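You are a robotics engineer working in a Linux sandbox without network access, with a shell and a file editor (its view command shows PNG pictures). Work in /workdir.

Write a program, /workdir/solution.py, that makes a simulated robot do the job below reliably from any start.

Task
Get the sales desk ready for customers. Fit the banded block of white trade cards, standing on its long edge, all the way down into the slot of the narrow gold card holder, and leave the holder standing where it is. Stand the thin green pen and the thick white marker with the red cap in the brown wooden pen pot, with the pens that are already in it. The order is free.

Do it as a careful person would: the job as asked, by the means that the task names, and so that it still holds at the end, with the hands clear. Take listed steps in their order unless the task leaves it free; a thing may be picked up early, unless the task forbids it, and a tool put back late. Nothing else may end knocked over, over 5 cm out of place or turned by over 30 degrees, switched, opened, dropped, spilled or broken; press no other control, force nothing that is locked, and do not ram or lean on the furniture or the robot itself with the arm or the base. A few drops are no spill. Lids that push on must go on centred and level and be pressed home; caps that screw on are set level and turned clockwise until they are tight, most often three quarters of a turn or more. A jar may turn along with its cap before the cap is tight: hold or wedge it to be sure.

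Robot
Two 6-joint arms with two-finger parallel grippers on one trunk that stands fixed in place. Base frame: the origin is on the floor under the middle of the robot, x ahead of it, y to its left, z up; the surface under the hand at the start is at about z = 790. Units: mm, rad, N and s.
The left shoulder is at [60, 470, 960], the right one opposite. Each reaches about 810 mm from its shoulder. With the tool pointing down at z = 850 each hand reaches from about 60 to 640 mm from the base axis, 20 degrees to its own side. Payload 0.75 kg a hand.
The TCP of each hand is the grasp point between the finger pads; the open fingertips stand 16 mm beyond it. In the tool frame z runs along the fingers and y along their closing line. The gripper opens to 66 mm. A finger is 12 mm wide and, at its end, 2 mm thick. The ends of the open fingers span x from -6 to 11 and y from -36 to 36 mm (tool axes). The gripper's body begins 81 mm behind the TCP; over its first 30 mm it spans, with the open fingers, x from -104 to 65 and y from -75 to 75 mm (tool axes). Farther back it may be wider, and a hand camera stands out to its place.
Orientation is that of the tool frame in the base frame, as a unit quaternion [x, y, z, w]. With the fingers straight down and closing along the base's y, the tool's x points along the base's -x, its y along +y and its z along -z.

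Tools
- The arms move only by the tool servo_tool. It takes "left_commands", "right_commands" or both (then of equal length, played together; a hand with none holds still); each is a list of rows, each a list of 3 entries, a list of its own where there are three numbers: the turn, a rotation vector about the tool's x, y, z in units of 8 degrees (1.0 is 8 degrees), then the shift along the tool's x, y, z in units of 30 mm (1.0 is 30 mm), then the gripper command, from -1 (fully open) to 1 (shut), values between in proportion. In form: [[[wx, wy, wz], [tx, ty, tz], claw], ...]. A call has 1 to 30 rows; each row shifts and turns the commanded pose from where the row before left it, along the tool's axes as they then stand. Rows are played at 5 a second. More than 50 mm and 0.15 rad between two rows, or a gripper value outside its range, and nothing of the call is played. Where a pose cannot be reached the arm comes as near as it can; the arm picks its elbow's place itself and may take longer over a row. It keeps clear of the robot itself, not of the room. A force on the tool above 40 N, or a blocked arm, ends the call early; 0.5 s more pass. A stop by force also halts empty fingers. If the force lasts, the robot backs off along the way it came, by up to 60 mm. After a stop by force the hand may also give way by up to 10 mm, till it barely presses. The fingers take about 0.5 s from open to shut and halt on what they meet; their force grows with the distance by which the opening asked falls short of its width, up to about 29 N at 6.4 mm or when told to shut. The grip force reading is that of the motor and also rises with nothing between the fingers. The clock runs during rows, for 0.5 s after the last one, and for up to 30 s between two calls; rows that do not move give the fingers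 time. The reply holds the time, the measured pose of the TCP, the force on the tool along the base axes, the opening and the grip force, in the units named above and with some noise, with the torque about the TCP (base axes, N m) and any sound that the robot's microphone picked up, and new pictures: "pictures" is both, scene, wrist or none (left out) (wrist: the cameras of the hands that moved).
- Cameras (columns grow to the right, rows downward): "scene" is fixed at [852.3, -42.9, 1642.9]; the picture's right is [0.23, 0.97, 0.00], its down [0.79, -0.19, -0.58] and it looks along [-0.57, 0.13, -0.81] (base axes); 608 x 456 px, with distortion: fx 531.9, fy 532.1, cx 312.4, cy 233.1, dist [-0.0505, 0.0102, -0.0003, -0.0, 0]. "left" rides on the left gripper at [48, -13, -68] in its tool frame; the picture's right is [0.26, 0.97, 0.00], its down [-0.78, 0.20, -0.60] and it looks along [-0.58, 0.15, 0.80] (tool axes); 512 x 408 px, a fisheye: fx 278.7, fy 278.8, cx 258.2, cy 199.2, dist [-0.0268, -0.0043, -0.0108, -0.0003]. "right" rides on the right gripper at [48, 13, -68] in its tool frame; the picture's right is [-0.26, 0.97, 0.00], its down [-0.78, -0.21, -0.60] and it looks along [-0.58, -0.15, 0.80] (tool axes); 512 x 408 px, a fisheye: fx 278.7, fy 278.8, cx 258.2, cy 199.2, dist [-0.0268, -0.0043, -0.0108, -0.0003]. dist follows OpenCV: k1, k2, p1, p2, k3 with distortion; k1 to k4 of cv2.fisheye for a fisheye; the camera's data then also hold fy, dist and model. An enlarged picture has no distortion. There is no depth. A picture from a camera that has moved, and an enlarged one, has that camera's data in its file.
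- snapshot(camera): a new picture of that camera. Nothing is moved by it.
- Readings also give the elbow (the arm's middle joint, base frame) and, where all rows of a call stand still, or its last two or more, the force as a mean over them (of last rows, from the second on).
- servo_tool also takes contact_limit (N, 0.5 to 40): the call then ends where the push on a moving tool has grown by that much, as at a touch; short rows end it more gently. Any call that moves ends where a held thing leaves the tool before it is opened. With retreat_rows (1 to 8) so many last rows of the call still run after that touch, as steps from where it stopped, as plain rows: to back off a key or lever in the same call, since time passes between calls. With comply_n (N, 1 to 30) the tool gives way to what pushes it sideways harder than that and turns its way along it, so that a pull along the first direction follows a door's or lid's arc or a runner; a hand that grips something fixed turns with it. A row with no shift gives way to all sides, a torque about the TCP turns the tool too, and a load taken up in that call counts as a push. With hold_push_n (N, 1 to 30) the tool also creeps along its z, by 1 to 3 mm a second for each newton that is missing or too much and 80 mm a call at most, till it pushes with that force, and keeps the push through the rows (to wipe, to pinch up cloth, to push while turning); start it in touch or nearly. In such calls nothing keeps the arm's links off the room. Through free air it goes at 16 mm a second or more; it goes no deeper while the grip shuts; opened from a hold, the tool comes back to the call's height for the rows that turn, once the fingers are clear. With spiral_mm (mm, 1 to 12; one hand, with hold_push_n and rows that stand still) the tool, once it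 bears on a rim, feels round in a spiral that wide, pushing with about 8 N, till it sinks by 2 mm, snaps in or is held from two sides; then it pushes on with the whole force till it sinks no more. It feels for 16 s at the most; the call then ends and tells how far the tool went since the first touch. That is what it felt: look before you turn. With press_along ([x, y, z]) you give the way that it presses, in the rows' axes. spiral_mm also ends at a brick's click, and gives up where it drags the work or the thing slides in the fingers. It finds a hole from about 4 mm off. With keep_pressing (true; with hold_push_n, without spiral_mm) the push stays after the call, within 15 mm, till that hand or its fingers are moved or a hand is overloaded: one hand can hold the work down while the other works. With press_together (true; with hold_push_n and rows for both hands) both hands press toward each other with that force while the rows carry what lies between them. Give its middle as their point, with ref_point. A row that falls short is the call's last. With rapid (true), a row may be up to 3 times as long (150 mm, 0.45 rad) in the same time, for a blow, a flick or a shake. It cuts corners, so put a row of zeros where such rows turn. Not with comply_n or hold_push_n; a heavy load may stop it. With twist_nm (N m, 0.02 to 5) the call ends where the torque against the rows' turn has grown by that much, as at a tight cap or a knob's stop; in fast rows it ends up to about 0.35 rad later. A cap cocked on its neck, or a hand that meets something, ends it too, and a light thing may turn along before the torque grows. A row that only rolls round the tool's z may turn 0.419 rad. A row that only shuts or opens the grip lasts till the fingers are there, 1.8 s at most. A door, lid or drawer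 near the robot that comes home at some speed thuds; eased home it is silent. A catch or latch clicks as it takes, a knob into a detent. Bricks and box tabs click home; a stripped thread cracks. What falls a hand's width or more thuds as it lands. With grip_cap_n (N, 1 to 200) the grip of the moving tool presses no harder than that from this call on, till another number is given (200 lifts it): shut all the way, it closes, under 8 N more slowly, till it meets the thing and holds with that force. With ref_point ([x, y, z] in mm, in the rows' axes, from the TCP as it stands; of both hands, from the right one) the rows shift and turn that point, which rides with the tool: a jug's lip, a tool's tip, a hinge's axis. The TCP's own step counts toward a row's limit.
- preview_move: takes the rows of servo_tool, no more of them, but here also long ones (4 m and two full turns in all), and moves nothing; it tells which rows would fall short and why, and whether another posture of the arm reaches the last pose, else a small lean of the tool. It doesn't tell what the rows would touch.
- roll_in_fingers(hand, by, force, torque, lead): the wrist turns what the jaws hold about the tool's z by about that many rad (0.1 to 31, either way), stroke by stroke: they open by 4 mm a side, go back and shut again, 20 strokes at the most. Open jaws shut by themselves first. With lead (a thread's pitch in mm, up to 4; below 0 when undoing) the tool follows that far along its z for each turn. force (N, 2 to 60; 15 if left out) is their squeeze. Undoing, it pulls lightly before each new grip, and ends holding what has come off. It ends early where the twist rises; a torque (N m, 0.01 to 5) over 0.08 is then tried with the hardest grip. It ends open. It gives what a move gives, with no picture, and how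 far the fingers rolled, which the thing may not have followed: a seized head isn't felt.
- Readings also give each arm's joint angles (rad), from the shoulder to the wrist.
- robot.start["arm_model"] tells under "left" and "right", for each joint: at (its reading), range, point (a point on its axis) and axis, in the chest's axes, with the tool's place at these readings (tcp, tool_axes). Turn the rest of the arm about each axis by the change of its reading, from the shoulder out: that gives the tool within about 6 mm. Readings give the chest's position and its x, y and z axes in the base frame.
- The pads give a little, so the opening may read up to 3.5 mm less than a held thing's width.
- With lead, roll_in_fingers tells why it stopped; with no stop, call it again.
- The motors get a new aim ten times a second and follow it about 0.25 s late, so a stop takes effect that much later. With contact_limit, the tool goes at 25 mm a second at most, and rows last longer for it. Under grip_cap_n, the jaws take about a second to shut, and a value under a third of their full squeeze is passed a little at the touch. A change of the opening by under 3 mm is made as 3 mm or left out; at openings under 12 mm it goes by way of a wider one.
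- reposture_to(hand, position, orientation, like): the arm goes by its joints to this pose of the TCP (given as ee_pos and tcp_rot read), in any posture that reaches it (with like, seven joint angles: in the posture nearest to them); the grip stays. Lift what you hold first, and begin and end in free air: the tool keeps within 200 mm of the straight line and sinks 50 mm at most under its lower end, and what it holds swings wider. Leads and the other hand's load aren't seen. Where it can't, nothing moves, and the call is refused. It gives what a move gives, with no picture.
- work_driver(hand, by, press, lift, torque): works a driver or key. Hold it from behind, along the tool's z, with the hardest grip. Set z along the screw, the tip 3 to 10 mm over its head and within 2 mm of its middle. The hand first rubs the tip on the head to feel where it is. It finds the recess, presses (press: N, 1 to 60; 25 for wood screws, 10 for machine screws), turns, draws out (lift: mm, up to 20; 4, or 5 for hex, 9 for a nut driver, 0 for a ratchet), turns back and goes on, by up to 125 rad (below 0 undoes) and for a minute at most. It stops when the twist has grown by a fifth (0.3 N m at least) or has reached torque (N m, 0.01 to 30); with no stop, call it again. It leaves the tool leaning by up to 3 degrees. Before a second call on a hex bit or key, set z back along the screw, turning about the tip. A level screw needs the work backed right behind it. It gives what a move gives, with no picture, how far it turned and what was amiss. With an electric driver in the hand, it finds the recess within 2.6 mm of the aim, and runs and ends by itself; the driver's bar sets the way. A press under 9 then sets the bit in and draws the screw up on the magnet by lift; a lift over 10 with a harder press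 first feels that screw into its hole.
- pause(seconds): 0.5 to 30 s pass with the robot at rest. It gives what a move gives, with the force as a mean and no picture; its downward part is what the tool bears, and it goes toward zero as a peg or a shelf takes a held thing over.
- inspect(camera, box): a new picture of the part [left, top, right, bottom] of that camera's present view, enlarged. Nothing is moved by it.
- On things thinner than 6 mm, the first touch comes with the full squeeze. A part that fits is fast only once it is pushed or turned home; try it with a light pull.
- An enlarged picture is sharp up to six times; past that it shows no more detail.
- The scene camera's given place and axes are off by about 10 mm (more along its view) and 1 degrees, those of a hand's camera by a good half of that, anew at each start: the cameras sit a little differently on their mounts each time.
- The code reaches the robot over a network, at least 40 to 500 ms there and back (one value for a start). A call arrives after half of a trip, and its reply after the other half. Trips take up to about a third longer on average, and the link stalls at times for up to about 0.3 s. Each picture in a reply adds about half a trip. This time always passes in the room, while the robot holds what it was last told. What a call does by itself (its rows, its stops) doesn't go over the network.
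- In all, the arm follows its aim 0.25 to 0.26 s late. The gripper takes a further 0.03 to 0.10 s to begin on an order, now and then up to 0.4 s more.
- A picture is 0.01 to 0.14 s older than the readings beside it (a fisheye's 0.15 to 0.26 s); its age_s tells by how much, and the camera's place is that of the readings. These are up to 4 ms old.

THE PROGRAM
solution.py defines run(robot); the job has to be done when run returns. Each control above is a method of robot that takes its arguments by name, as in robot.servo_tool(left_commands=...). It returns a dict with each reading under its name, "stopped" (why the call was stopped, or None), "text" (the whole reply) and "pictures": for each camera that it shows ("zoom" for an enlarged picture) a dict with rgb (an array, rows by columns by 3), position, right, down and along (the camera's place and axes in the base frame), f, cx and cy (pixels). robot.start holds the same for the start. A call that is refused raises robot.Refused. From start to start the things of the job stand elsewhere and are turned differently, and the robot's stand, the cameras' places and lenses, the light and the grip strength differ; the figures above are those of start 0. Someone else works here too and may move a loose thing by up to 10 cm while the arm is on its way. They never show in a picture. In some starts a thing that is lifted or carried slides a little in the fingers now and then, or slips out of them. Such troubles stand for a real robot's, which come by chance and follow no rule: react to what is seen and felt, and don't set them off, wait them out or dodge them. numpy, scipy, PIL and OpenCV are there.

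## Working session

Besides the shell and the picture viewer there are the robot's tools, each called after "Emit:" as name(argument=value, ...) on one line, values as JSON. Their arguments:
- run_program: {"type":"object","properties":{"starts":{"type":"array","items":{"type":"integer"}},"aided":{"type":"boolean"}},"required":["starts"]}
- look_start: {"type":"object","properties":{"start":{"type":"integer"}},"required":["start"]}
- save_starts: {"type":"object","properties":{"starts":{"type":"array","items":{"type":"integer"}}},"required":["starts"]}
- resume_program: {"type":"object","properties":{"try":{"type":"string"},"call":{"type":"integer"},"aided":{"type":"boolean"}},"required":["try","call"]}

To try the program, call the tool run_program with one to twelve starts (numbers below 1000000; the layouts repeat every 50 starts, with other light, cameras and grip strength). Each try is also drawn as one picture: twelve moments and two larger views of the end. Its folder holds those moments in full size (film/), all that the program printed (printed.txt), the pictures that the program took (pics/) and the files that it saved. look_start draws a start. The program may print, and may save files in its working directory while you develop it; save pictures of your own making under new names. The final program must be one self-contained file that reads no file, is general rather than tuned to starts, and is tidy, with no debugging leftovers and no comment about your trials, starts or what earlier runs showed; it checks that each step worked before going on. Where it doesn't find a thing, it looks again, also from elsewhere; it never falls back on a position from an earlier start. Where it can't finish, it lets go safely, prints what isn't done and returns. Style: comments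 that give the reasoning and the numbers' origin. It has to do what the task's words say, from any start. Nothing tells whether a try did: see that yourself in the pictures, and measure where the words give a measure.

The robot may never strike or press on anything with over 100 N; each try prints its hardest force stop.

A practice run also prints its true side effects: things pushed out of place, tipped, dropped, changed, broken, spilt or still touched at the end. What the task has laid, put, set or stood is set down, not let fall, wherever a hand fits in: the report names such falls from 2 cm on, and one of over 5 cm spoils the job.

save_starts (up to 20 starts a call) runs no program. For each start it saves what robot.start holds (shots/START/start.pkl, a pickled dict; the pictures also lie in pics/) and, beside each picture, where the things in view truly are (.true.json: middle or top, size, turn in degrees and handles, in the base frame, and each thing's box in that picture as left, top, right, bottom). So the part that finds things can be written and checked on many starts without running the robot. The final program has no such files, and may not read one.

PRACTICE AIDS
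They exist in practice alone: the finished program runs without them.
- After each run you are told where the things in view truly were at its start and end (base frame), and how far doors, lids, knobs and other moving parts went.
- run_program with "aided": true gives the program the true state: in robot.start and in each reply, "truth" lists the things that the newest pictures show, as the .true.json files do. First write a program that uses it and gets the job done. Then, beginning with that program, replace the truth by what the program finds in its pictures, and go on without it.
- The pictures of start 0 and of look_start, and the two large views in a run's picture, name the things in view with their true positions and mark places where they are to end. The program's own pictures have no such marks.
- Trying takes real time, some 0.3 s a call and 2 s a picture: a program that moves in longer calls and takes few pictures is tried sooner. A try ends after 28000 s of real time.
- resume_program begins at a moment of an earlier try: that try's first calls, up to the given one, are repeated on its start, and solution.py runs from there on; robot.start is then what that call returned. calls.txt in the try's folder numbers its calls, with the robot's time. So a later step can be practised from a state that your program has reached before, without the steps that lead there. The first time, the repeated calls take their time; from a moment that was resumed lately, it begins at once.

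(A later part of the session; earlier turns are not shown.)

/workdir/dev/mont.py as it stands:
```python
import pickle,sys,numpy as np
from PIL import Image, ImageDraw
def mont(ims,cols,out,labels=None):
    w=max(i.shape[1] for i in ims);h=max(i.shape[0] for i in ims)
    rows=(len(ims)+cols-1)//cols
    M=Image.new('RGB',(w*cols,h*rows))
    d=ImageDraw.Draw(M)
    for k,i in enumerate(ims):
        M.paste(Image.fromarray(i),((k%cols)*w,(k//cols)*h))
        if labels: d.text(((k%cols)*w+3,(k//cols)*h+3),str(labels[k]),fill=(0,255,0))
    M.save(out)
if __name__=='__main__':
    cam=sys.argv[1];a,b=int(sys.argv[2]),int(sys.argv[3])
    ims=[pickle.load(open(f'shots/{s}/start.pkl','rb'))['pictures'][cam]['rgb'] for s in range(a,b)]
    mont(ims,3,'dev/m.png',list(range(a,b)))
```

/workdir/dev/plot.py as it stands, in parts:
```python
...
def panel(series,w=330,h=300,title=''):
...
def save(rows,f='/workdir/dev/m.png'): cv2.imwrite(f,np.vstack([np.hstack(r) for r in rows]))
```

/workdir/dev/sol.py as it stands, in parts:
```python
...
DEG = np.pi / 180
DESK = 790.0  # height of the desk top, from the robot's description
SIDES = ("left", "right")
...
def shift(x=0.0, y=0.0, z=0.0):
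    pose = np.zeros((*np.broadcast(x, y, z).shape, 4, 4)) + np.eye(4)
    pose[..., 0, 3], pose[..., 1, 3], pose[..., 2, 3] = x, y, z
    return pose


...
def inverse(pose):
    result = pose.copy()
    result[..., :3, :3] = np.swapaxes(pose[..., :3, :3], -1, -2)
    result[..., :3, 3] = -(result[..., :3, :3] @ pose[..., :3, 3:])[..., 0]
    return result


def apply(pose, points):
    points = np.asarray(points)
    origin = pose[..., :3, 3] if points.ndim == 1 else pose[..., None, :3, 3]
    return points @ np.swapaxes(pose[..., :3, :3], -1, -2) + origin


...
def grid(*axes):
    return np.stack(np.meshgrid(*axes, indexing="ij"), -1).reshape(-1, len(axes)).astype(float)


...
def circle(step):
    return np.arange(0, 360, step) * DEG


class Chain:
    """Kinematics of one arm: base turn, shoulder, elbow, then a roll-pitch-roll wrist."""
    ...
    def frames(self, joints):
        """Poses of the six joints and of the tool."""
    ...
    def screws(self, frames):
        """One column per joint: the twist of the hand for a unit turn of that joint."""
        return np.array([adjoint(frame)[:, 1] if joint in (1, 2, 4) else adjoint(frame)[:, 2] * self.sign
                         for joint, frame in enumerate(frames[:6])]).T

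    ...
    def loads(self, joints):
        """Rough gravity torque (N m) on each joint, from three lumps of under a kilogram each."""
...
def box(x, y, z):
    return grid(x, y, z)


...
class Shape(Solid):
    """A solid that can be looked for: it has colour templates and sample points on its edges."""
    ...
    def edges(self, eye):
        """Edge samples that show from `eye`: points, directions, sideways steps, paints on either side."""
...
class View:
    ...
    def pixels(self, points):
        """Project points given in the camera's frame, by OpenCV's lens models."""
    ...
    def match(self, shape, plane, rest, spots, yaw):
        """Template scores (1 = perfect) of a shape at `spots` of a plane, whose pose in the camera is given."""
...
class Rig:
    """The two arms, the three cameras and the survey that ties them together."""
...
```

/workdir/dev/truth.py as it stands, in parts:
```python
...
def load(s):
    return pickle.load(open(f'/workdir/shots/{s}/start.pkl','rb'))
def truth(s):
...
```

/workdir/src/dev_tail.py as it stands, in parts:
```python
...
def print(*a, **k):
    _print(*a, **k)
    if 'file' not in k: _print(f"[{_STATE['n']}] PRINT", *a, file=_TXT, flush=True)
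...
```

```bash
cd /workdir; export OMP_NUM_THREADS=1; cat > dev/ti.py <<'E'
import sys,pickle;sys.path.insert(0,'/workdir/dev')
from plot import *
np.set_printoptions(precision=2,suppress=True,linewidth=200,sign=' ')
rows=[]
for s in range(0,4):
    D=pickle.load(open(f'runs/007_start{s}/ident.pkl','rb'));A=[d for d in D if d[0]=='A']
    o=np.array([d[1] for d in A]);sc=np.array([.6,1,-1,1,1,1])
    rows.append([panel([(o*sc[j],(o-np.array([d[3+k][j] for d in A]))*sc[j],c,1) for k,c in enumerate(((0,0,255),(255,0,0)))],270,220,f's{s} j{j+1} lead vs cmd') for j in range(6)])
    if s<2:
      for d in D:
        if d[0]!='A': print(d[0],f'{d[1]:5.1f} {d[2]:.1f}',(d[1]-d[3])*sc,(d[1]-d[4])*sc)
save(rows)
E
timeout 100 python3 dev/ti.py
```

```text
B   3.0 43.9 [-0.01  0.57 -0.43  0.47  0.06  0.28] [ 0.19  0.81 -0.43 -0.21  0.02  0.3 ]
p   3.0 45.4 [-0.01  0.57 -0.32  0.36  0.06  0.28] [ 0.07  0.69 -0.2  -0.21 -0.09  0.3 ]
p   3.0 46.9 [-0.01  0.45 -0.32  0.36  0.06  0.28] [ 0.07  0.69 -0.2  -0.21 -0.09  0.3 ]
B  -2.0 49.8 [-0.26 -1.86  0.67 -0.17 -0.87  0.09] [-0.   -1.04  0.27 -0.68 -0.28  0.11]
p  -2.0 51.3 [-0.15 -1.74  0.5  -0.17 -0.76  0.21] [ 0.11 -0.93  0.16 -0.62 -0.28  0.28]
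p  -2.0 52.7 [-0.15 -1.63  0.5  -0.17 -0.76  0.21] [ 0.11 -0.93  0.16 -0.62 -0.16  0.28]
B   3.0 54.2 [ 0.16  0.68 -0.49  0.36 -0.17  0.28] [ 0.07  0.81 -0.43  0.08  0.14  0.3 ]
p   3.0 55.6 [ 0.04  0.57 -0.43  0.36 -0.17  0.11] [ 0.07  0.69 -0.43  0.08  0.14  0.3 ]
p   3.0 57.2 [ 0.04  0.57 -0.32  0.36 -0.17  0.11] [ 0.07  0.69 -0.32  0.02  0.02  0.3 ]
B  -2.0 58.6 [-0.32 -1.74  0.39  0.17 -0.47 -0.48] [-0.12 -1.1   0.39 -0.51 -0.39  0.11]
p  -2.0 60.0 [-0.32 -1.74  0.27  0.17 -0.36 -0.48] [-0.12 -0.93  0.16 -0.4  -0.28  0.17]
p  -2.0 61.4 [-0.32 -1.63  0.27  0.23 -0.36 -0.48] [-0.   -0.93  0.1  -0.4  -0.28  0.17]
C   0.0 64.8 [-0.04  0.14  0.22  0.45 -0.36 -0.2 ] [ 0.16  0.27  0.1  -0.29 -0.17  0.39]
C   1.0 68.2 [-0.12 -0.12  0.19  0.25 -0.34  0.  ] [ 0.19  0.07 -0.21 -0.38 -0.09  0.42]
C   0.5 71.5 [-0.14 -0.73  0.12  0.26 -0.55  0.02] [ 0.06 -0.32 -0.22 -0.19 -0.24  0.21]
C  -0.5 74.8 [-0.16 -1.16 -0.08  0.12 -0.23 -0.12] [ 0.09 -0.74 -0.14 -0.33 -0.15  0.12]
B   3.0 33.5 [ 0.06  0.69 -0.57  0.24  0.19  0.24] [ 0.16  0.76 -0.43 -0.38 -0.05  0.67]
p   3.0 34.5 [ 0.    0.69 -0.57  0.24  0.19  0.24] [ 0.16  0.76 -0.43 -0.5  -0.05  0.67]
p   3.0 35.7 [ 0.    0.57 -0.57  0.24  0.19  0.24] [ 0.16  0.76 -0.31 -0.5  -0.05  0.67]
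B  -2.0 38.3 [-0.13 -1.62  0.13 -0.58 -0.17 -0.  ] [ 0.08 -1.38  0.27 -0.91 -0.23  0.26]
p  -2.0 39.4 [-0.02 -1.62  0.01 -0.58 -0.17 -0.  ] [ 0.08 -1.26  0.27 -0.8  -0.23  0.26]
p  -2.0 40.5 [-0.02 -1.5   0.01 -0.58 -0.11 -0.  ] [ 0.08 -1.26  0.27 -0.8  -0.12  0.26]
B   3.0 41.5 [ 0.06  0.98 -0.97  0.47  0.42  0.24] [ 0.16  0.93 -0.72 -0.09  0.36  0.44]
p   3.0 42.6 [ 0.    0.86 -0.8   0.47  0.31  0.01] [ 0.16  0.64 -0.49 -0.5   0.3   0.44]
p   3.0 43.7 [ 0.    0.86 -0.8   0.47  0.31  0.01] [ 0.16  0.64 -0.49 -0.5   0.3   0.44]
B  -2.0 44.7 [-0.13 -1.85  0.53 -0.58 -0.68 -0.18] [-0.26 -1.26  0.5  -0.68 -0.35 -0.26]
p  -2.0 45.8 [-0.02 -1.85  0.53 -0.58 -0.57 -0.06] [-0.15 -1.26  0.27 -0.62 -0.23 -0.14]
p  -2.0 46.9 [-0.02 -1.73  0.42 -0.47 -0.57 -0.06] [-0.15 -1.15  0.27 -0.62 -0.23 -0.14]
C   0.0 49.9 [ 0.09  0.15 -0.09 -0.24  0.    0.22] [ 0.37  0.22 -0.01 -0.57 -0.01  0.65]
C   1.0 52.9 [-0.11  0.06 -0.29  0.13 -0.09 -0.1 ] [ 0.28  0.13 -0.21 -0.6   0.07  0.45]
C   0.5 55.9 [-0.01 -0.44 -0.31 -0.14  0.1  -0.08] [ 0.38 -0.37 -0.22 -0.7  -0.14  0.58]
C  -0.5 58.9 [ 0.08 -1.21  0.12 -0.06 -0.27  0.01] [ 0.35 -0.79 -0.14 -0.79  0.18  0.78]
```

View /workdir/dev/m.png

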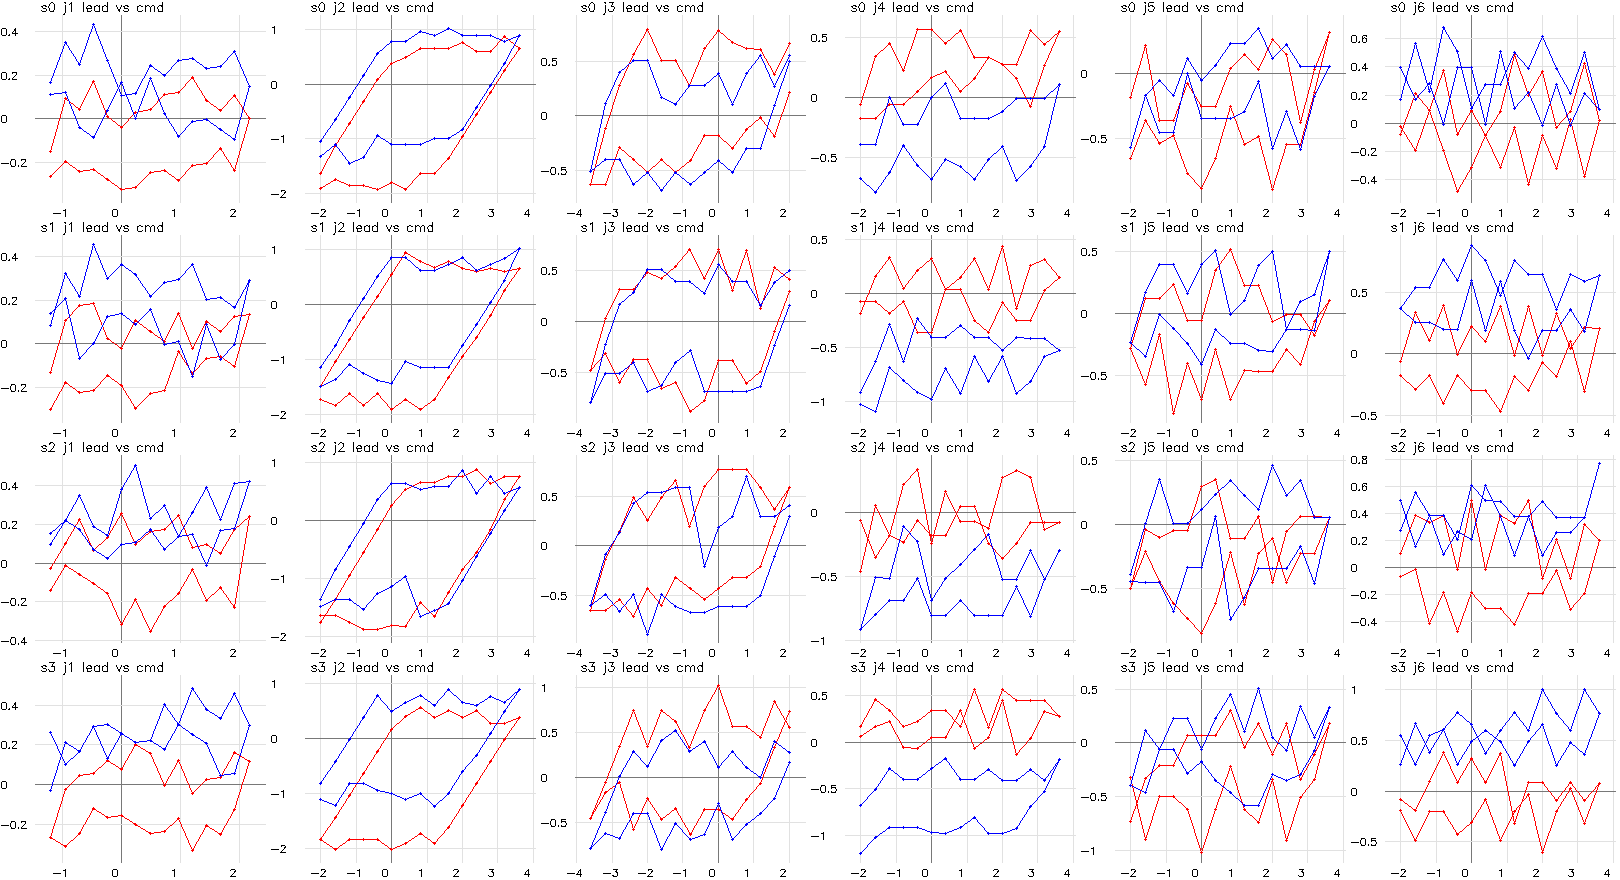

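```bash
cd /workdir; export OMP_NUM_THREADS=1; cat > dev/ti2.py <<'E'
import sys,pickle;sys.path.insert(0,'/workdir/dev')
from sol import *
np.set_printoptions(precision=2,suppress=True,linewidth=200,sign=' ')
sc=np.array([.6,1,-1,1,1,1]);R=[];C=[]
for s in range(6):
    D=pickle.load(open(f'runs/007_start{s}/ident.pkl','rb'));A=[d for d in D if d[0]=='A'];L=pickle.load(open(f'runs/007_start{s}/log.pkl','rb'))
    o=np.array([d[1] for d in A])
    for k,side in enumerate(SIDES):
        ch=Chain(side,L[0][2]);q=np.array(L[10][2][side+'_joint angles'])[Chain.REAL]
        lead=(o[:,None]-np.array([d[3+k] for d in A]))*sc
        up,dn=lead[7:15],lead[21:]
        res=np.vstack([up-up.mean(0),dn-dn.mean(0)])
        fr=ch.frames(q);S=ch.screws(fr);p=fr[-1][:3,3]
        tw=res*DEG@S.T;cart=np.c_[tw[:,3:]+np.cross(tw[:,:3],p),tw[:,:3]/DEG]
        print(s,side[0],'half',(up.mean(0)-dn.mean(0))/2*np.sign(sc),'mid',(up.mean(0)+dn.mean(0))/2,'sd',res.std(0),'cart',cart.std(0),'load',ch.loads(q)[1:5])
        R.append(res)
R=np.array(R)
print(np.corrcoef(R[::2].reshape(-1,6).T));print(np.corrcoef(R[1::2].reshape(-1,6).T))
print('lag1',[round(np.corrcoef(R[:,:-1,j].ravel(),R[:,1:,j].ravel())[0,1],2) for j in range(6)])
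print('l-r',[round(np.corrcoef(R[::2,:,j].ravel(),R[1::2,:,j].ravel())[0,1],2) for j in range(6)])
print('start-start',[round(np.corrcoef(R[:-2,:,j].ravel(),R[2:,:,j].ravel())[0,1],2) for j in range(6)])
E
timeout 100 python3 dev/ti2.py
```

```text
0 l half [ 0.17  1.26  0.53  0.21  0.32  0.2 ] mid [-0.09 -0.57  0.05  0.21 -0.25  0.01] sd [ 0.05  0.09  0.14  0.13  0.2   0.18] cart [ 0.27  0.36  0.57  0.15  0.1   0.15] load [ 8.52  4.31  0.02  0.42]
0 r half [ 0.09  1.04  0.45  0.27  0.25  0.05] mid [ 0.15 -0.14 -0.09 -0.34 -0.09  0.32] sd [ 0.07  0.12  0.12  0.11  0.14  0.17] cart [ 0.29  0.42  0.39  0.13  0.11  0.13] load [ 5.83  3.86  0.02  0.13]
1 l half [ 0.15  1.23  0.52  0.16  0.29  0.24] mid [-0.07 -0.55 -0.02  0.03 -0.19 -0.05] sd [ 0.05  0.09  0.19  0.16  0.21  0.13] cart [ 0.34  0.4   0.42  0.12  0.13  0.1 ] load [ 8.5   4.31  0.01  0.43]
1 r half [ 0.08  1.02  0.46  0.23  0.21  0.13] mid [ 0.18 -0.26 -0.07 -0.65 -0.01  0.46] sd [ 0.07  0.15  0.14  0.11  0.18  0.14] cart [ 0.35  0.28  0.52  0.11  0.18  0.13] load [ 5.86  3.86  0.01  0.12]
2 l half [ 0.16  1.23  0.56  0.1   0.23  0.23] mid [-0.01 -0.5   0.02 -0.05 -0.29 -0.01] sd [ 0.09  0.12  0.16  0.16  0.19  0.17] cart [ 0.64  0.45  0.51  0.13  0.13  0.14] load [ 8.52  4.31  0.01  0.42]
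2 r half [ 0.08  0.97  0.47  0.18  0.33  0.05] mid [ 0.21 -0.37 -0.15 -0.56 -0.1   0.4 ] sd [ 0.08  0.17  0.2   0.12  0.19  0.15] cart [ 0.48  0.47  0.46  0.13  0.16  0.15] load [ 5.86  3.84  0.01  0.12]
3 l half [ 0.14  1.14  0.5   0.14  0.31  0.16] mid [-0.07 -0.73  0.13  0.24 -0.28 -0.14] sd [ 0.07  0.1   0.2   0.14  0.23  0.17] cart [ 0.4   0.35  0.38  0.13  0.12  0.14] load [ 8.53  4.31  0.01  0.42]
3 r half [ 0.08  0.87  0.42  0.31  0.25  0.14] mid [ 0.28 -0.14 -0.19 -0.66 -0.03  0.62] sd [ 0.07  0.12  0.14  0.09  0.18  0.14] cart [ 0.35  0.48  0.39  0.07  0.18  0.09] load [ 5.85  3.85  0.01  0.13]
4 l half [ 0.13  1.12  0.43  0.19  0.27  0.13] mid [-0.   -0.5   0.17 -0.1  -0.33  0.12] sd [ 0.06  0.14  0.21  0.13  0.24  0.18] cart [ 0.33  0.46  0.7   0.16  0.11  0.14] load [ 8.51  4.32  0.01  0.43]
4 r half [ 0.12  1.08  0.53  0.25  0.32  0.1 ] mid [ 0.19 -0.4   0.06 -0.49 -0.04  0.39] sd [ 0.06  0.12  0.11  0.1   0.13  0.15] cart [ 0.37  0.46  0.38  0.11  0.11  0.14] load [ 5.87  3.86  0.01  0.12]
5 l half [ 0.18  1.26  0.66  0.21  0.27  0.17] mid [-0.02 -0.4  -0.11 -0.1  -0.18  0.07] sd [ 0.07  0.1   0.19  0.14  0.23  0.2 ] cart [ 0.35  0.4   0.42  0.12  0.14  0.15] load [ 8.5   4.31  0.01  0.42]
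5 r half [ 0.21  1.01  0.38  0.13  0.16  0.21] mid [ 0.16 -0.28 -0.08 -0.48 -0.08  0.35] sd [ 0.06  0.12  0.12  0.07  0.13  0.1 ] cart [ 0.37  0.42  0.4   0.1   0.11  0.13] load [ 5.86  3.86  0.01  0.12]
[[ 1.    0.12 -0.08 -0.7   0.14  0.47]
 [ 0.12  1.   -0.85 -0.06  0.69  0.3 ]
 [-0.08 -0.85  1.    0.09 -0.9  -0.29]
 [-0.7  -0.06  0.09  1.   -0.2  -0.51]
 [ 0.14  0.69 -0.9  -0.2   1.    0.3 ]
 [ 0.47  0.3  -0.29 -0.51  0.3   1.  ]]
[[ 1.   -0.02 -0.01 -0.48 -0.07  0.49]
 [-0.02  1.   -0.87  0.06  0.76  0.11]
 [-0.01 -0.87  1.    0.08 -0.86 -0.09]
 [-0.48  0.06  0.08  1.   -0.1  -0.26]
 [-0.07  0.76 -0.86 -0.1   1.    0.01]
 [ 0.49  0.11 -0.09 -0.26  0.01  1.  ]]
lag1 [np.float64(-0.04), np.float64(-0.07), np.float64(-0.12), np.float64(-0.12), np.float64(-0.12), np.float64(-0.36)]
l-r [np.float64(-0.06), np.float64(-0.13), np.float64(-0.02), np.float64(0.0), np.float64(0.01), np.float64(-0.15)]
start-start [np.float64(0.2), np.float64(0.04), np.float64(-0.05), np.float64(0.16), np.float64(-0.03), np.float64(0.12)]
```

```bash
cd /workdir; grep -n "pot/\|POTPENS" runs/006_start3/dev.txt | cut -c1-170 | head -30; cat dev/mf.py
```

```text
2:[2 0s] #2 pot/scene True sc 0.78/1.00 mv 3,0 sg 65.0 share 0.88 n 125 res 2 f72 at [609.  242.9 847.6] yaw 0 err [-4.  -7.1  0.6]
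14:[26 53s] #14 pot/left True sc 0.75/0.97 mv 2,0 sg 3.1 share 0.81 n 109 res 3 f72 at [616.4 243.4 847.6] yaw -0 err [ 3.4 -6.6  0.6]
15:[29 60s] #15 pot/left True sc 0.76/1.00 mv 1,0 sg 2.6 share 0.86 n 118 res 1 f72 at [616.1 242.7 847.6] yaw -0 err [ 3.1 -7.3  0.6]
16:[32 67s] #16 pot/left True sc 0.85/1.00 mv 2,0 sg 2.2 share 0.80 n 117 res 1 f72 at [615.3 243.4 847.6] yaw -0 err [ 2.3 -6.6  0.6]
24:[50 112s] POTPENS [111, 114, 183, 186, 189, 192, 195, 198, 201, 219, 291, 294, 315] spots 93 
61:[153 253s] #40 pot/scene True sc 0.79/1.00 mv 1,0 sg 1.5 share 0.86 n 125 res 3 f72 at [617.5 247.9 847.6] yaw -0 err [ 4.5 -2.1  0.6]
62:[154 253s] #41 pot/right True sc 0.73/0.85 mv 2,0 sg 4.9 share 0.74 n 80 res 1 f72 at [617.4 247.9 847.6] yaw -0 err [ 4.4 -2.1  0.6]
71:[187 289s] #48 pot/scene True sc 0.79/1.00 mv 2,0 sg 1.2 share 0.82 n 117 res 100 f72 at [617.8 247.5 847.6] yaw -0 err [ 2.8 -5.5  0.6]
72:[188 289s] #49 pot/right True sc 0.73/0.86 mv 5,0 sg 1.1 share 0.67 n 74 res 4 f72 at [617.9 247.7 847.6] yaw -0 err [ 2.9 -5.3  0.6]
81:[217 331s] #56 pot/scene True sc 0.80/1.00 mv 3,0 sg 1.1 share 0.87 n 123 res 34 f72 at [618.1 247.7 847.6] yaw -0 err [ 5.1 -6.3  0.6]
82:[218 331s] #57 pot/right True sc 0.74/0.87 mv 7,0 sg 1.0 share 0.71 n 84 res 21 f72 at [618.2 248.  847.6] yaw -0 err [ 5.2 -6.   0.6]
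92:[253 370s] #64 pot/scene True sc 0.79/1.00 mv 5,0 sg 1.1 share 0.83 n 120 res 252 f72 at [617.9 248.  847.6] yaw -0 err [10.9 -7.   0.6]
93:[254 370s] #65 pot/right True sc 0.79/0.87 mv 7,0 sg 1.0 share 0.69 n 85 res 0 f348 at [612.4 254.7 847.6] yaw -0 err [ 5.4 -0.3  0.6]
103:[287 409s] #72 pot/scene True sc 0.78/0.99 mv 3,0 sg 2.0 share 0.85 n 130 res 3 f348 at [611.4 252.6 847.8] yaw -0 err [ 5.4 -3.4  0.8]
104:[288 409s] #73 pot/left True sc 0.88/0.99 mv 8,0 sg 3.0 share 0.88 n 131 res 4 f348 at [611.4 252.9 847.8] yaw 0 err [ 5.4 -3.1  0.8]
105:[289 409s] #74 pot/right True sc 0.82/0.93 mv 5,0 sg 4.3 share 0.73 n 90 res 0 f348 at [611.3 252.9 847.8] yaw 0 err [ 5.3 -3.1  0.8]
111:[307 443s] #76 pot/scene True sc 0.78/0.99 mv 2,0 sg 1.1 share 0.86 n 130 res 2 f348 at [611.6 252.4 847.8] yaw -0 err [ 5.6 -3.6  0.8]
112:[308 443s] #77 pot/right True sc 0.80/0.91 mv 1,0 sg 4.2 share 0.74 n 90 res 0 f348 at [611.6 252.5 847.8] yaw -0 err [ 5.6 -3.5  0.8]
121:[334 478s] #84 pot/scene True sc 0.77/0.99 mv 2,0 sg 1.0 share 0.86 n 118 res 5 f348 at [611.8 252.7 847.8] yaw -0 err [ 4.8 -2.3  0.8]
122:[335 478s] #85 pot/right True sc 0.80/0.90 mv 3,0 sg 0.9 share 0.69 n 84 res 0 f348 at [611.8 252.7 847.8] yaw -0 err [ 4.8 -2.3  0.8]
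132:[363 512s] #92 pot/scene True sc 0.78/0.99 mv 11,0 sg 0.9 share 0.82 n 111 res 3 f456 at [601.7 244.5 847.9] yaw -0 err [ 6.7 -3.5  0.9]
133:[364 512s] #93 pot/left True sc 0.83/0.98 mv 4,0 sg 2.6 share 0.90 n 124 res 3 f456 at [601.5 244.9 847.7] yaw 0 err [ 6.5 -3.1  0.7]
134:[365 512s] #94 pot/right True sc 0.78/0.94 mv 6,0 sg 4.0 share 0.72 n 85 res 0 f456 at [601.5 244.9 847.7] yaw 0 err [ 6.5 -3.1  0.7]
import sys,numpy as np,os
from PIL import Image
sys.path.insert(0,'/workdir/dev')
from mont import mont
cols=int(sys.argv[1]); sc=float(sys.argv[2]); fs=sys.argv[3:]
ims=[]
for f in fs:
    i=Image.open(f).convert('RGB'); i=i.resize((int(i.width*sc),int(i.height*sc)),Image.LANCZOS); ims.append(np.array(i))
mont(ims,cols,'/workdir/dev/m.png',[os.path.basename(f) for f in fs])
```

```bash
cd /workdir; o=runs/006_start3/ov; python3 dev/mf.py 4 0.8 $o/002.jpg $o/014.jpg $o/015.jpg $o/016.jpg $o/040.jpg $o/041.jpg $o/073.jpg $o/093.jpg
```

```text
(no output)
```

View /workdir/dev/m.png

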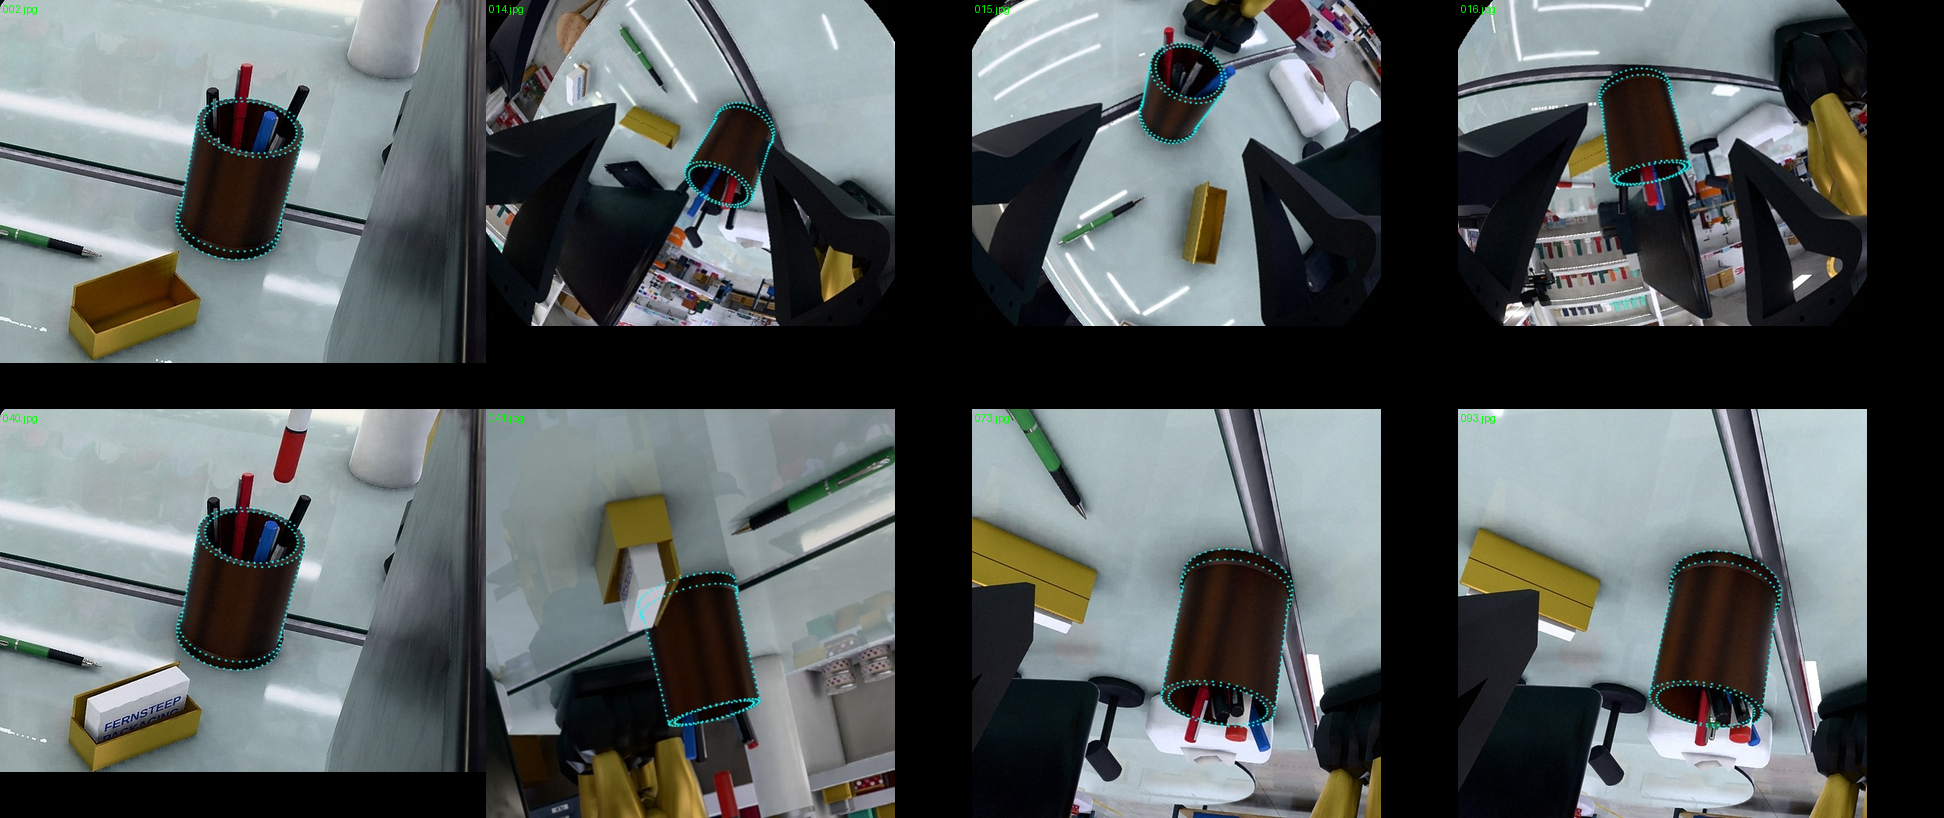

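```bash
cd /workdir; cat dev/truth.py; cat dev/fake.py; ls shots/3 shots/3/pics; python3 - <<'E'
import json,glob
for t in json.load(open(glob.glob('/workdir/shots/0/pics/*right.true.json')[0])): print(t)
E
python3 dev/mf.py 4 0.75 shots/{0,4,9,21}/pics/000_right.png shots/{0,4,9,21}/pics/000_left.png shots/{0,4,9,21}/pics/000_scene.png
```

```text
import json,pickle
def load(s):
    return pickle.load(open(f'/workdir/shots/{s}/start.pkl','rb'))
def truth(s):
    T={}
    for c in ['scene','left','right']:
        for t in json.load(open(f'/workdir/shots/{s}/pics/000_{c}.true.json'))['things']:
            if 'centre' in t: T[(t['name'],tuple(t['centre']))]=t
    R={'potpens':[]}
    for t in T.values():
        n=t['name']
        if n=='pen' and t['size'][2]>100: R['potpens'].append(t)
        else: R[n]=t
    return R
"""Smoke test: a kinematic robot which always shows the start pictures."""
import sys,os;sys.path.insert(0,'/workdir');sys.path.insert(0,'/workdir/dev');os.makedirs('/tmp/fk',exist_ok=True);os.chdir('/tmp/fk')
import solution as S, numpy as np, cv2
from truth import *
class R:
    class Refused(Exception):pass
    def __init__(s,n):
        s.start=load(n);s.st={k:v for k,v in s.start.items() if k!='pictures'};s.ch={a:S.Chain(a,s.start) for a in S.SIDES};s.n=0
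        s.aim={a:S.from_quaternion(s.st[a+'_tcp_rot'],s.st[a+'_ee_pos']) for a in S.SIDES}
    def rep(s,**k): return dict(s.st,stopped=None,**k)
    def pause(s,seconds): return s.rep()
    def snapshot(s,camera): return s.rep(pictures={camera:s.start['pictures'][camera]})
    def inspect(s,camera,box):
        p=dict(s.start['pictures'][camera]);k=4;l,t,r,b=box
        p['rgb']=cv2.resize(p['rgb'][t:b,l:r],None,fx=k,fy=k,interpolation=cv2.INTER_CUBIC);p['f']*=k;p['fy']*=k;p['cx']=(p['cx']-l+.5)*k-.5;p['cy']=(p['cy']-t+.5)*k-.5
        return dict(pictures={'zoom':p})
    def servo_tool(s,**k):
        for a in S.SIDES:
            for w,t,c in k.get(a+'_commands',[]):
                assert np.linalg.norm(w)*8*S.DEG<.15 and np.linalg.norm(t)*30<50,(w,t)
                s.aim[a]=s.aim[a]@S.twist(np.r_[np.array(w)*8*S.DEG,np.array(t)*30])
                q=s.ch[a].nearest(s.aim[a],np.array(s.st[a+'_joint angles'])[S.Chain.REAL]);s.st[a+'_joint angles']=list(np.insert(q,2,0))
                s.st[a+'_ee_pos']=list(s.aim[a][:3,3]);s.st[a+'_tcp_rot']=S.to_quaternion(s.aim[a]);s.st[a+'_finger_gap']=33*(1-c)
        return s.rep()
S.run(R(int(sys.argv[1])))
shots/3:
pics
start.pkl

shots/3/pics:
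000_left.json
000_left.png
000_left.true.json
000_right.json
000_right.png
000_right.true.json
000_scene.json
000_scene.png
000_scene.true.json
time_s
things
```

View /workdir/dev/m.png

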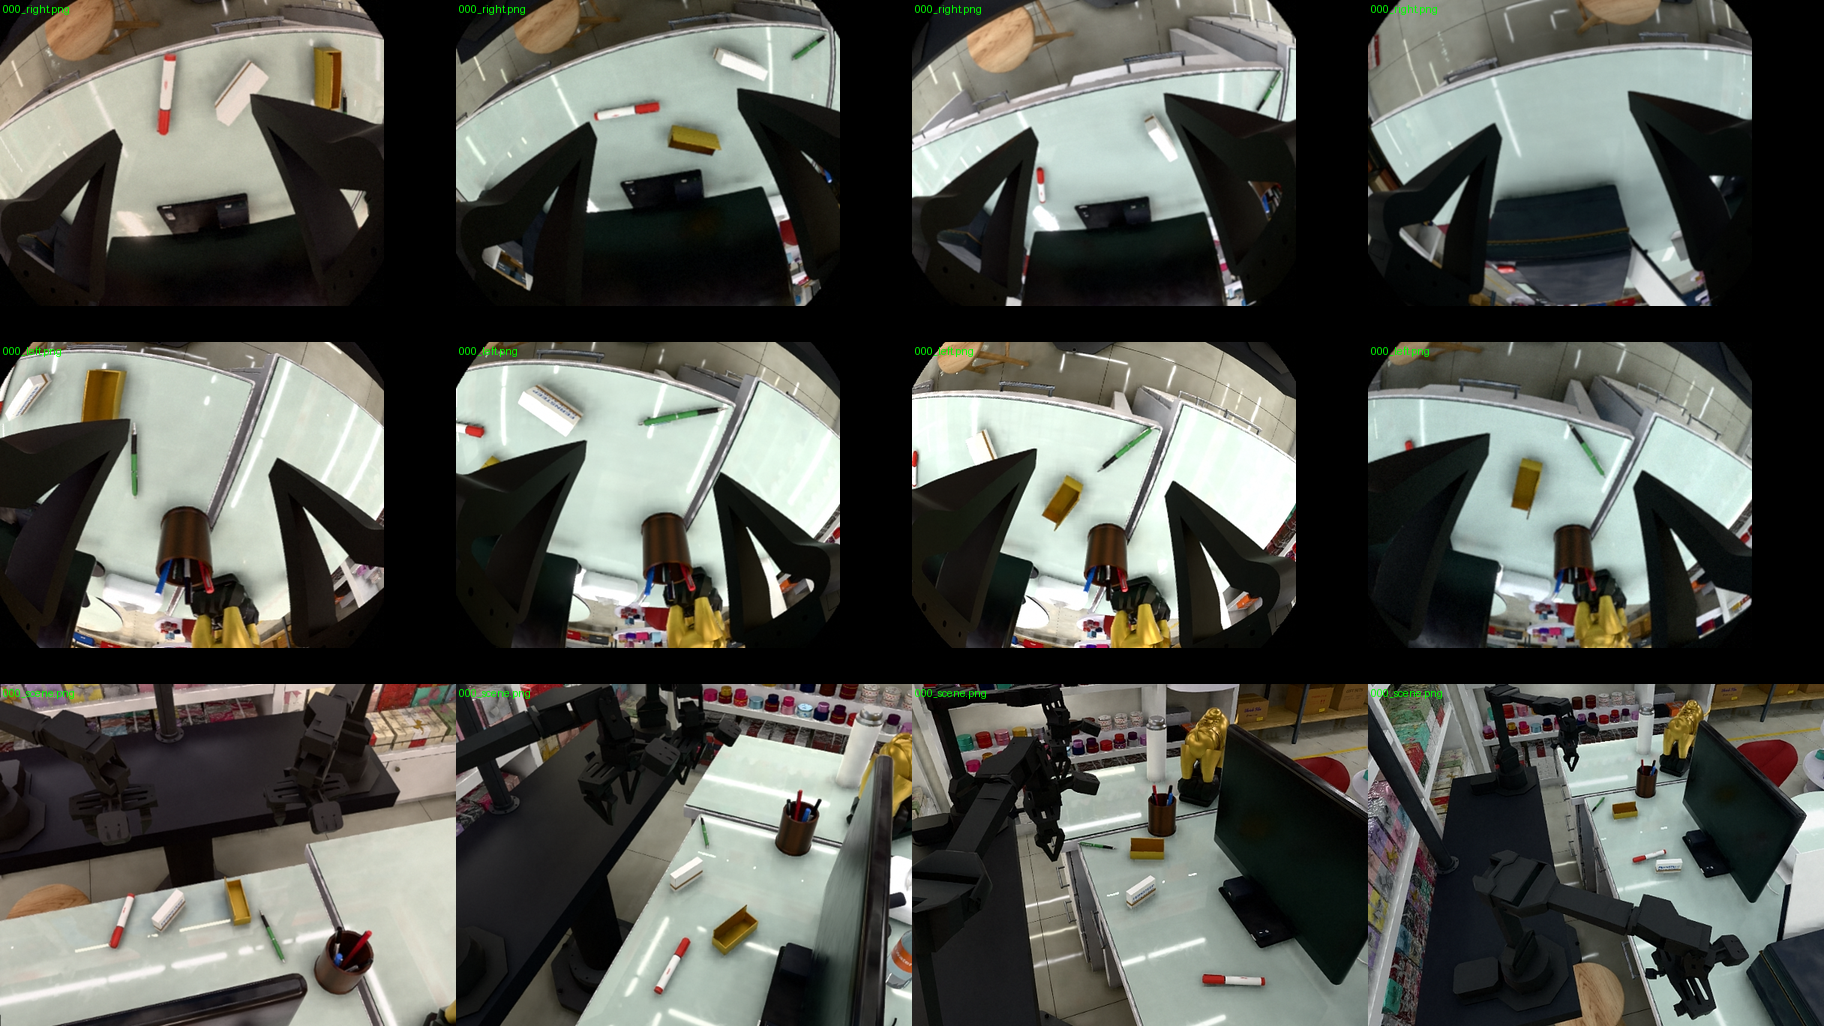

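```bash
cd /workdir; export OMP_NUM_THREADS=1; cat > dev/t14.py <<'E'
import sys;sys.path.insert(0,'/workdir/dev')
from sol import *
from truth import *
from mont import mont
class R:
    class Refused(Exception):pass
parts=[box((-20,20),(-275,275),(70,410)),box((-80,80),(-110,110),(0,14))] if len(sys.argv)<2 else eval(sys.argv[1])
sh=Shape([(p,'dark') for p in parts],'dark',25,8)
ims=[]
for s,src in ((9,'scene'),(21,'scene'),(4,'scene'),(3,'scene'),(4,'right'),(9,'right')):
    r=R();r.start=load(s);rig=Rig(r);T=truth(s);v=rig.first_views[src]
    c=np.array(T['pen pot']['centre'])*[1,1,0]+[117,-450,DESK]
    pose=inverse(rig.pose(rig.cameras[src]))@shift(*c)
    im=np.clip(255*(v.rgb/255)**.6,0,255).astype(np.uint8).copy()
    for x,y in v.pixels(apply(pose,sh.edges(inverse(pose)[:3,3])[0])):
        if abs(x)<2000 and abs(y)<2000: cv2.circle(im,(int(x),int(y)),1,(255,0,0),-1)
    ims.append(im)
mont(ims,3,'/workdir/dev/m.png',['']*6)
E
timeout 100 python3 dev/t14.py
```

```text
(no output)
```

View /workdir/dev/m.png

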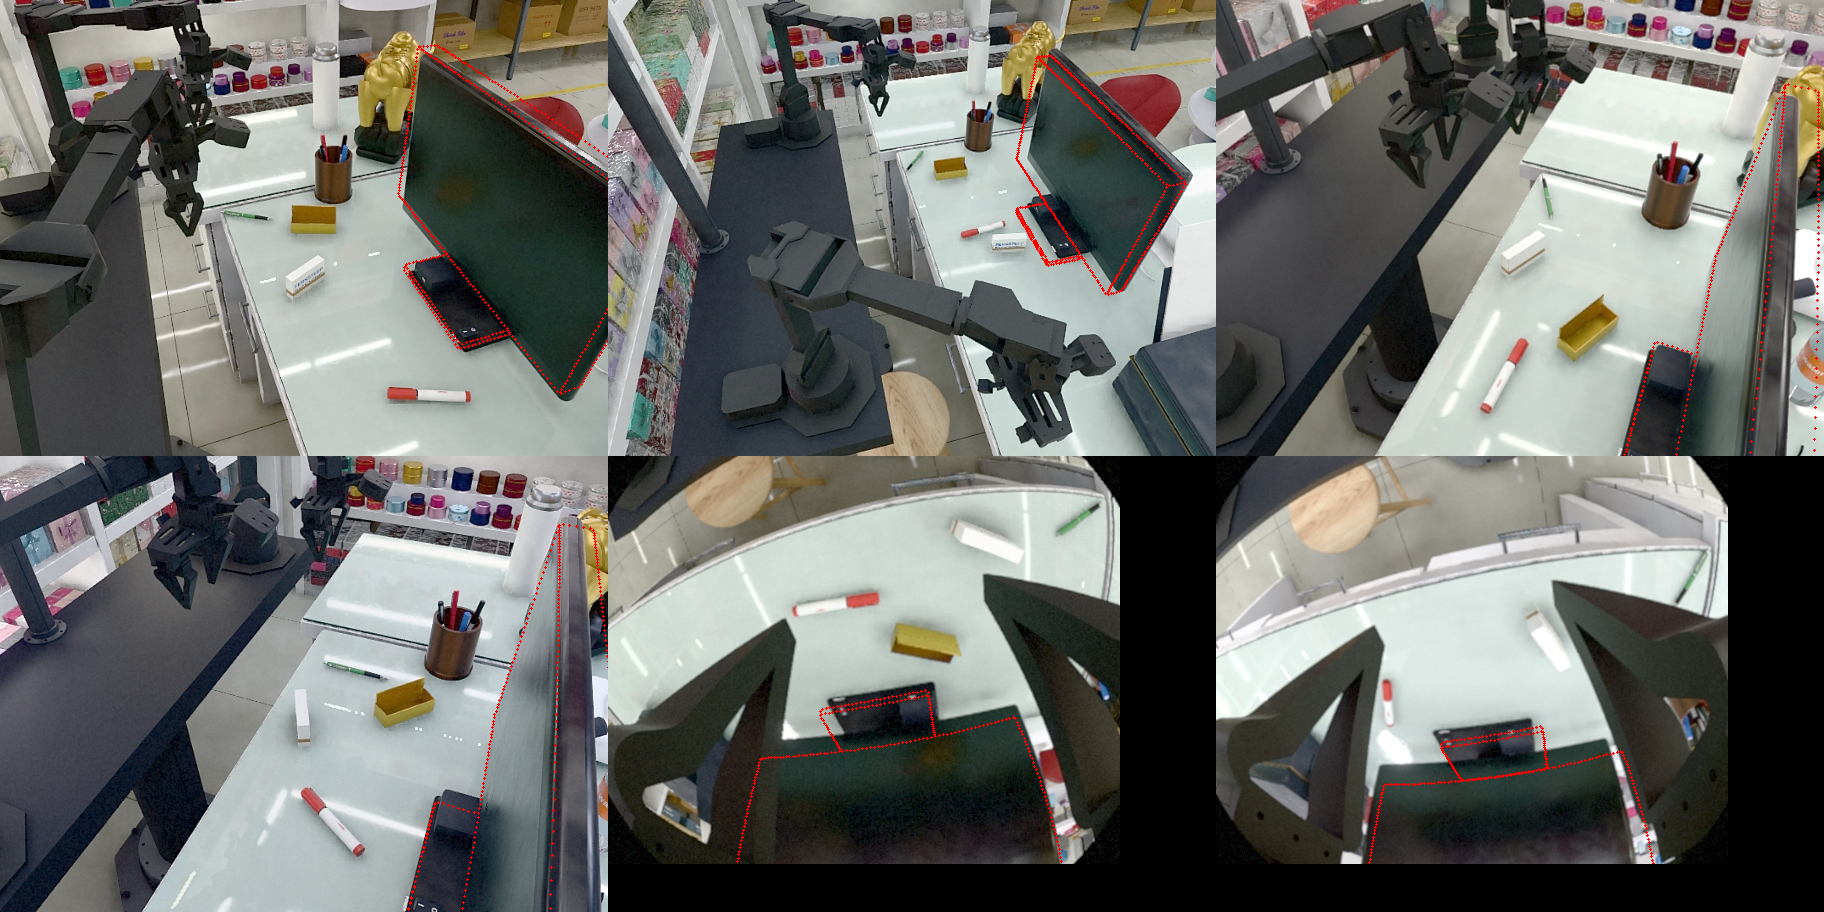

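```bash
cd /workdir; export OMP_NUM_THREADS=1; cat > dev/t15.py <<'E'
import sys,time;sys.path.insert(0,'/workdir/dev')
from sol import *
from truth import *
class R:
    class Refused(Exception):pass
parts=[box((-18,18),(-275,275),(65,410)),box((-80,80),(-110,110),(0,25))]
sh=Shape([(p,'dark') for p in parts],'dark',30,20)
for s in range(30):
    r=R();r.start=load(s);rig=Rig(r);T=truth(s);t0=time.time()
    c=np.array(T['pen pot']['centre'])[:2]+[117,-450]
    xs,ys=np.arange(500,950,15),np.arange(-550,200,15)
    spots=grid(xs,ys);tiles=np.floor(spots/[60,150]);S=[]
    for src,v in rig.first_views.items():
        plane=inverse(rig.pose(rig.cameras[src]))@shift(z=DESK);sc=np.zeros(len(spots))
        for t in np.unique(tiles,axis=0):
            m=(tiles==t).all(1);sc[m]=v.match(sh,plane,np.eye(4),spots[m],0)
        S.append(sc)
    S=np.array(S);tot=S.sum(0);k=tot.argmax();far=np.linalg.norm(spots-spots[k],axis=1)>80
    print(s,spots[k]-c,S[:,k].round(2),'2nd %.2f'%(tot[k]-tot[far].max()),'%.1fs'%(time.time()-t0))
E
timeout 300 python3 dev/t15.py
```

```text
0 [-35.  10.] [0.06 0.13 0.41] 2nd 0.14 0.1s
1 [10.  5.] [0.44 0.21 0.28] 2nd 0.25 0.1s
2 [-10.  10.] [0.71 0.28 0.25] 2nd 0.37 0.1s
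3 [70. 25.] [0.16 0.08 0.19] 2nd 0.10 0.1s
4 [-19.  15.] [0.15 0.12 0.37] 2nd 0.12 0.1s
5 [ 5. 15.] [0.49 0.17 0.45] 2nd 0.37 0.1s
6 [ 0. -5.] [0.34 0.4  0.22] 2nd 0.57 0.1s
7 [ 0. -5.] [0.41 0.28 0.22] 2nd 0.31 0.1s
8 [10.  5.] [0.34 0.21 0.1 ] 2nd 0.21 0.1s
9 [-24. -40.] [0.23 0.1  0.34] 2nd 0.11 0.1s
10 [55. 25.] [0.11 0.14 0.21] 2nd 0.05 0.1s
11 [ 5. -5.] [0.27 0.25 0.2 ] 2nd 0.29 0.1s
12 [-5. -5.] [0.19 0.24 0.41] 2nd 0.33 0.1sTraceback (most recent call last):
  File "/workdir/dev/t15.py", line 10, in <module>
    c=np.array(T['pen pot']['centre'])[:2]+[117,-450]
               ~^^^^^^^^^^^
KeyError: 'pen pot'
```

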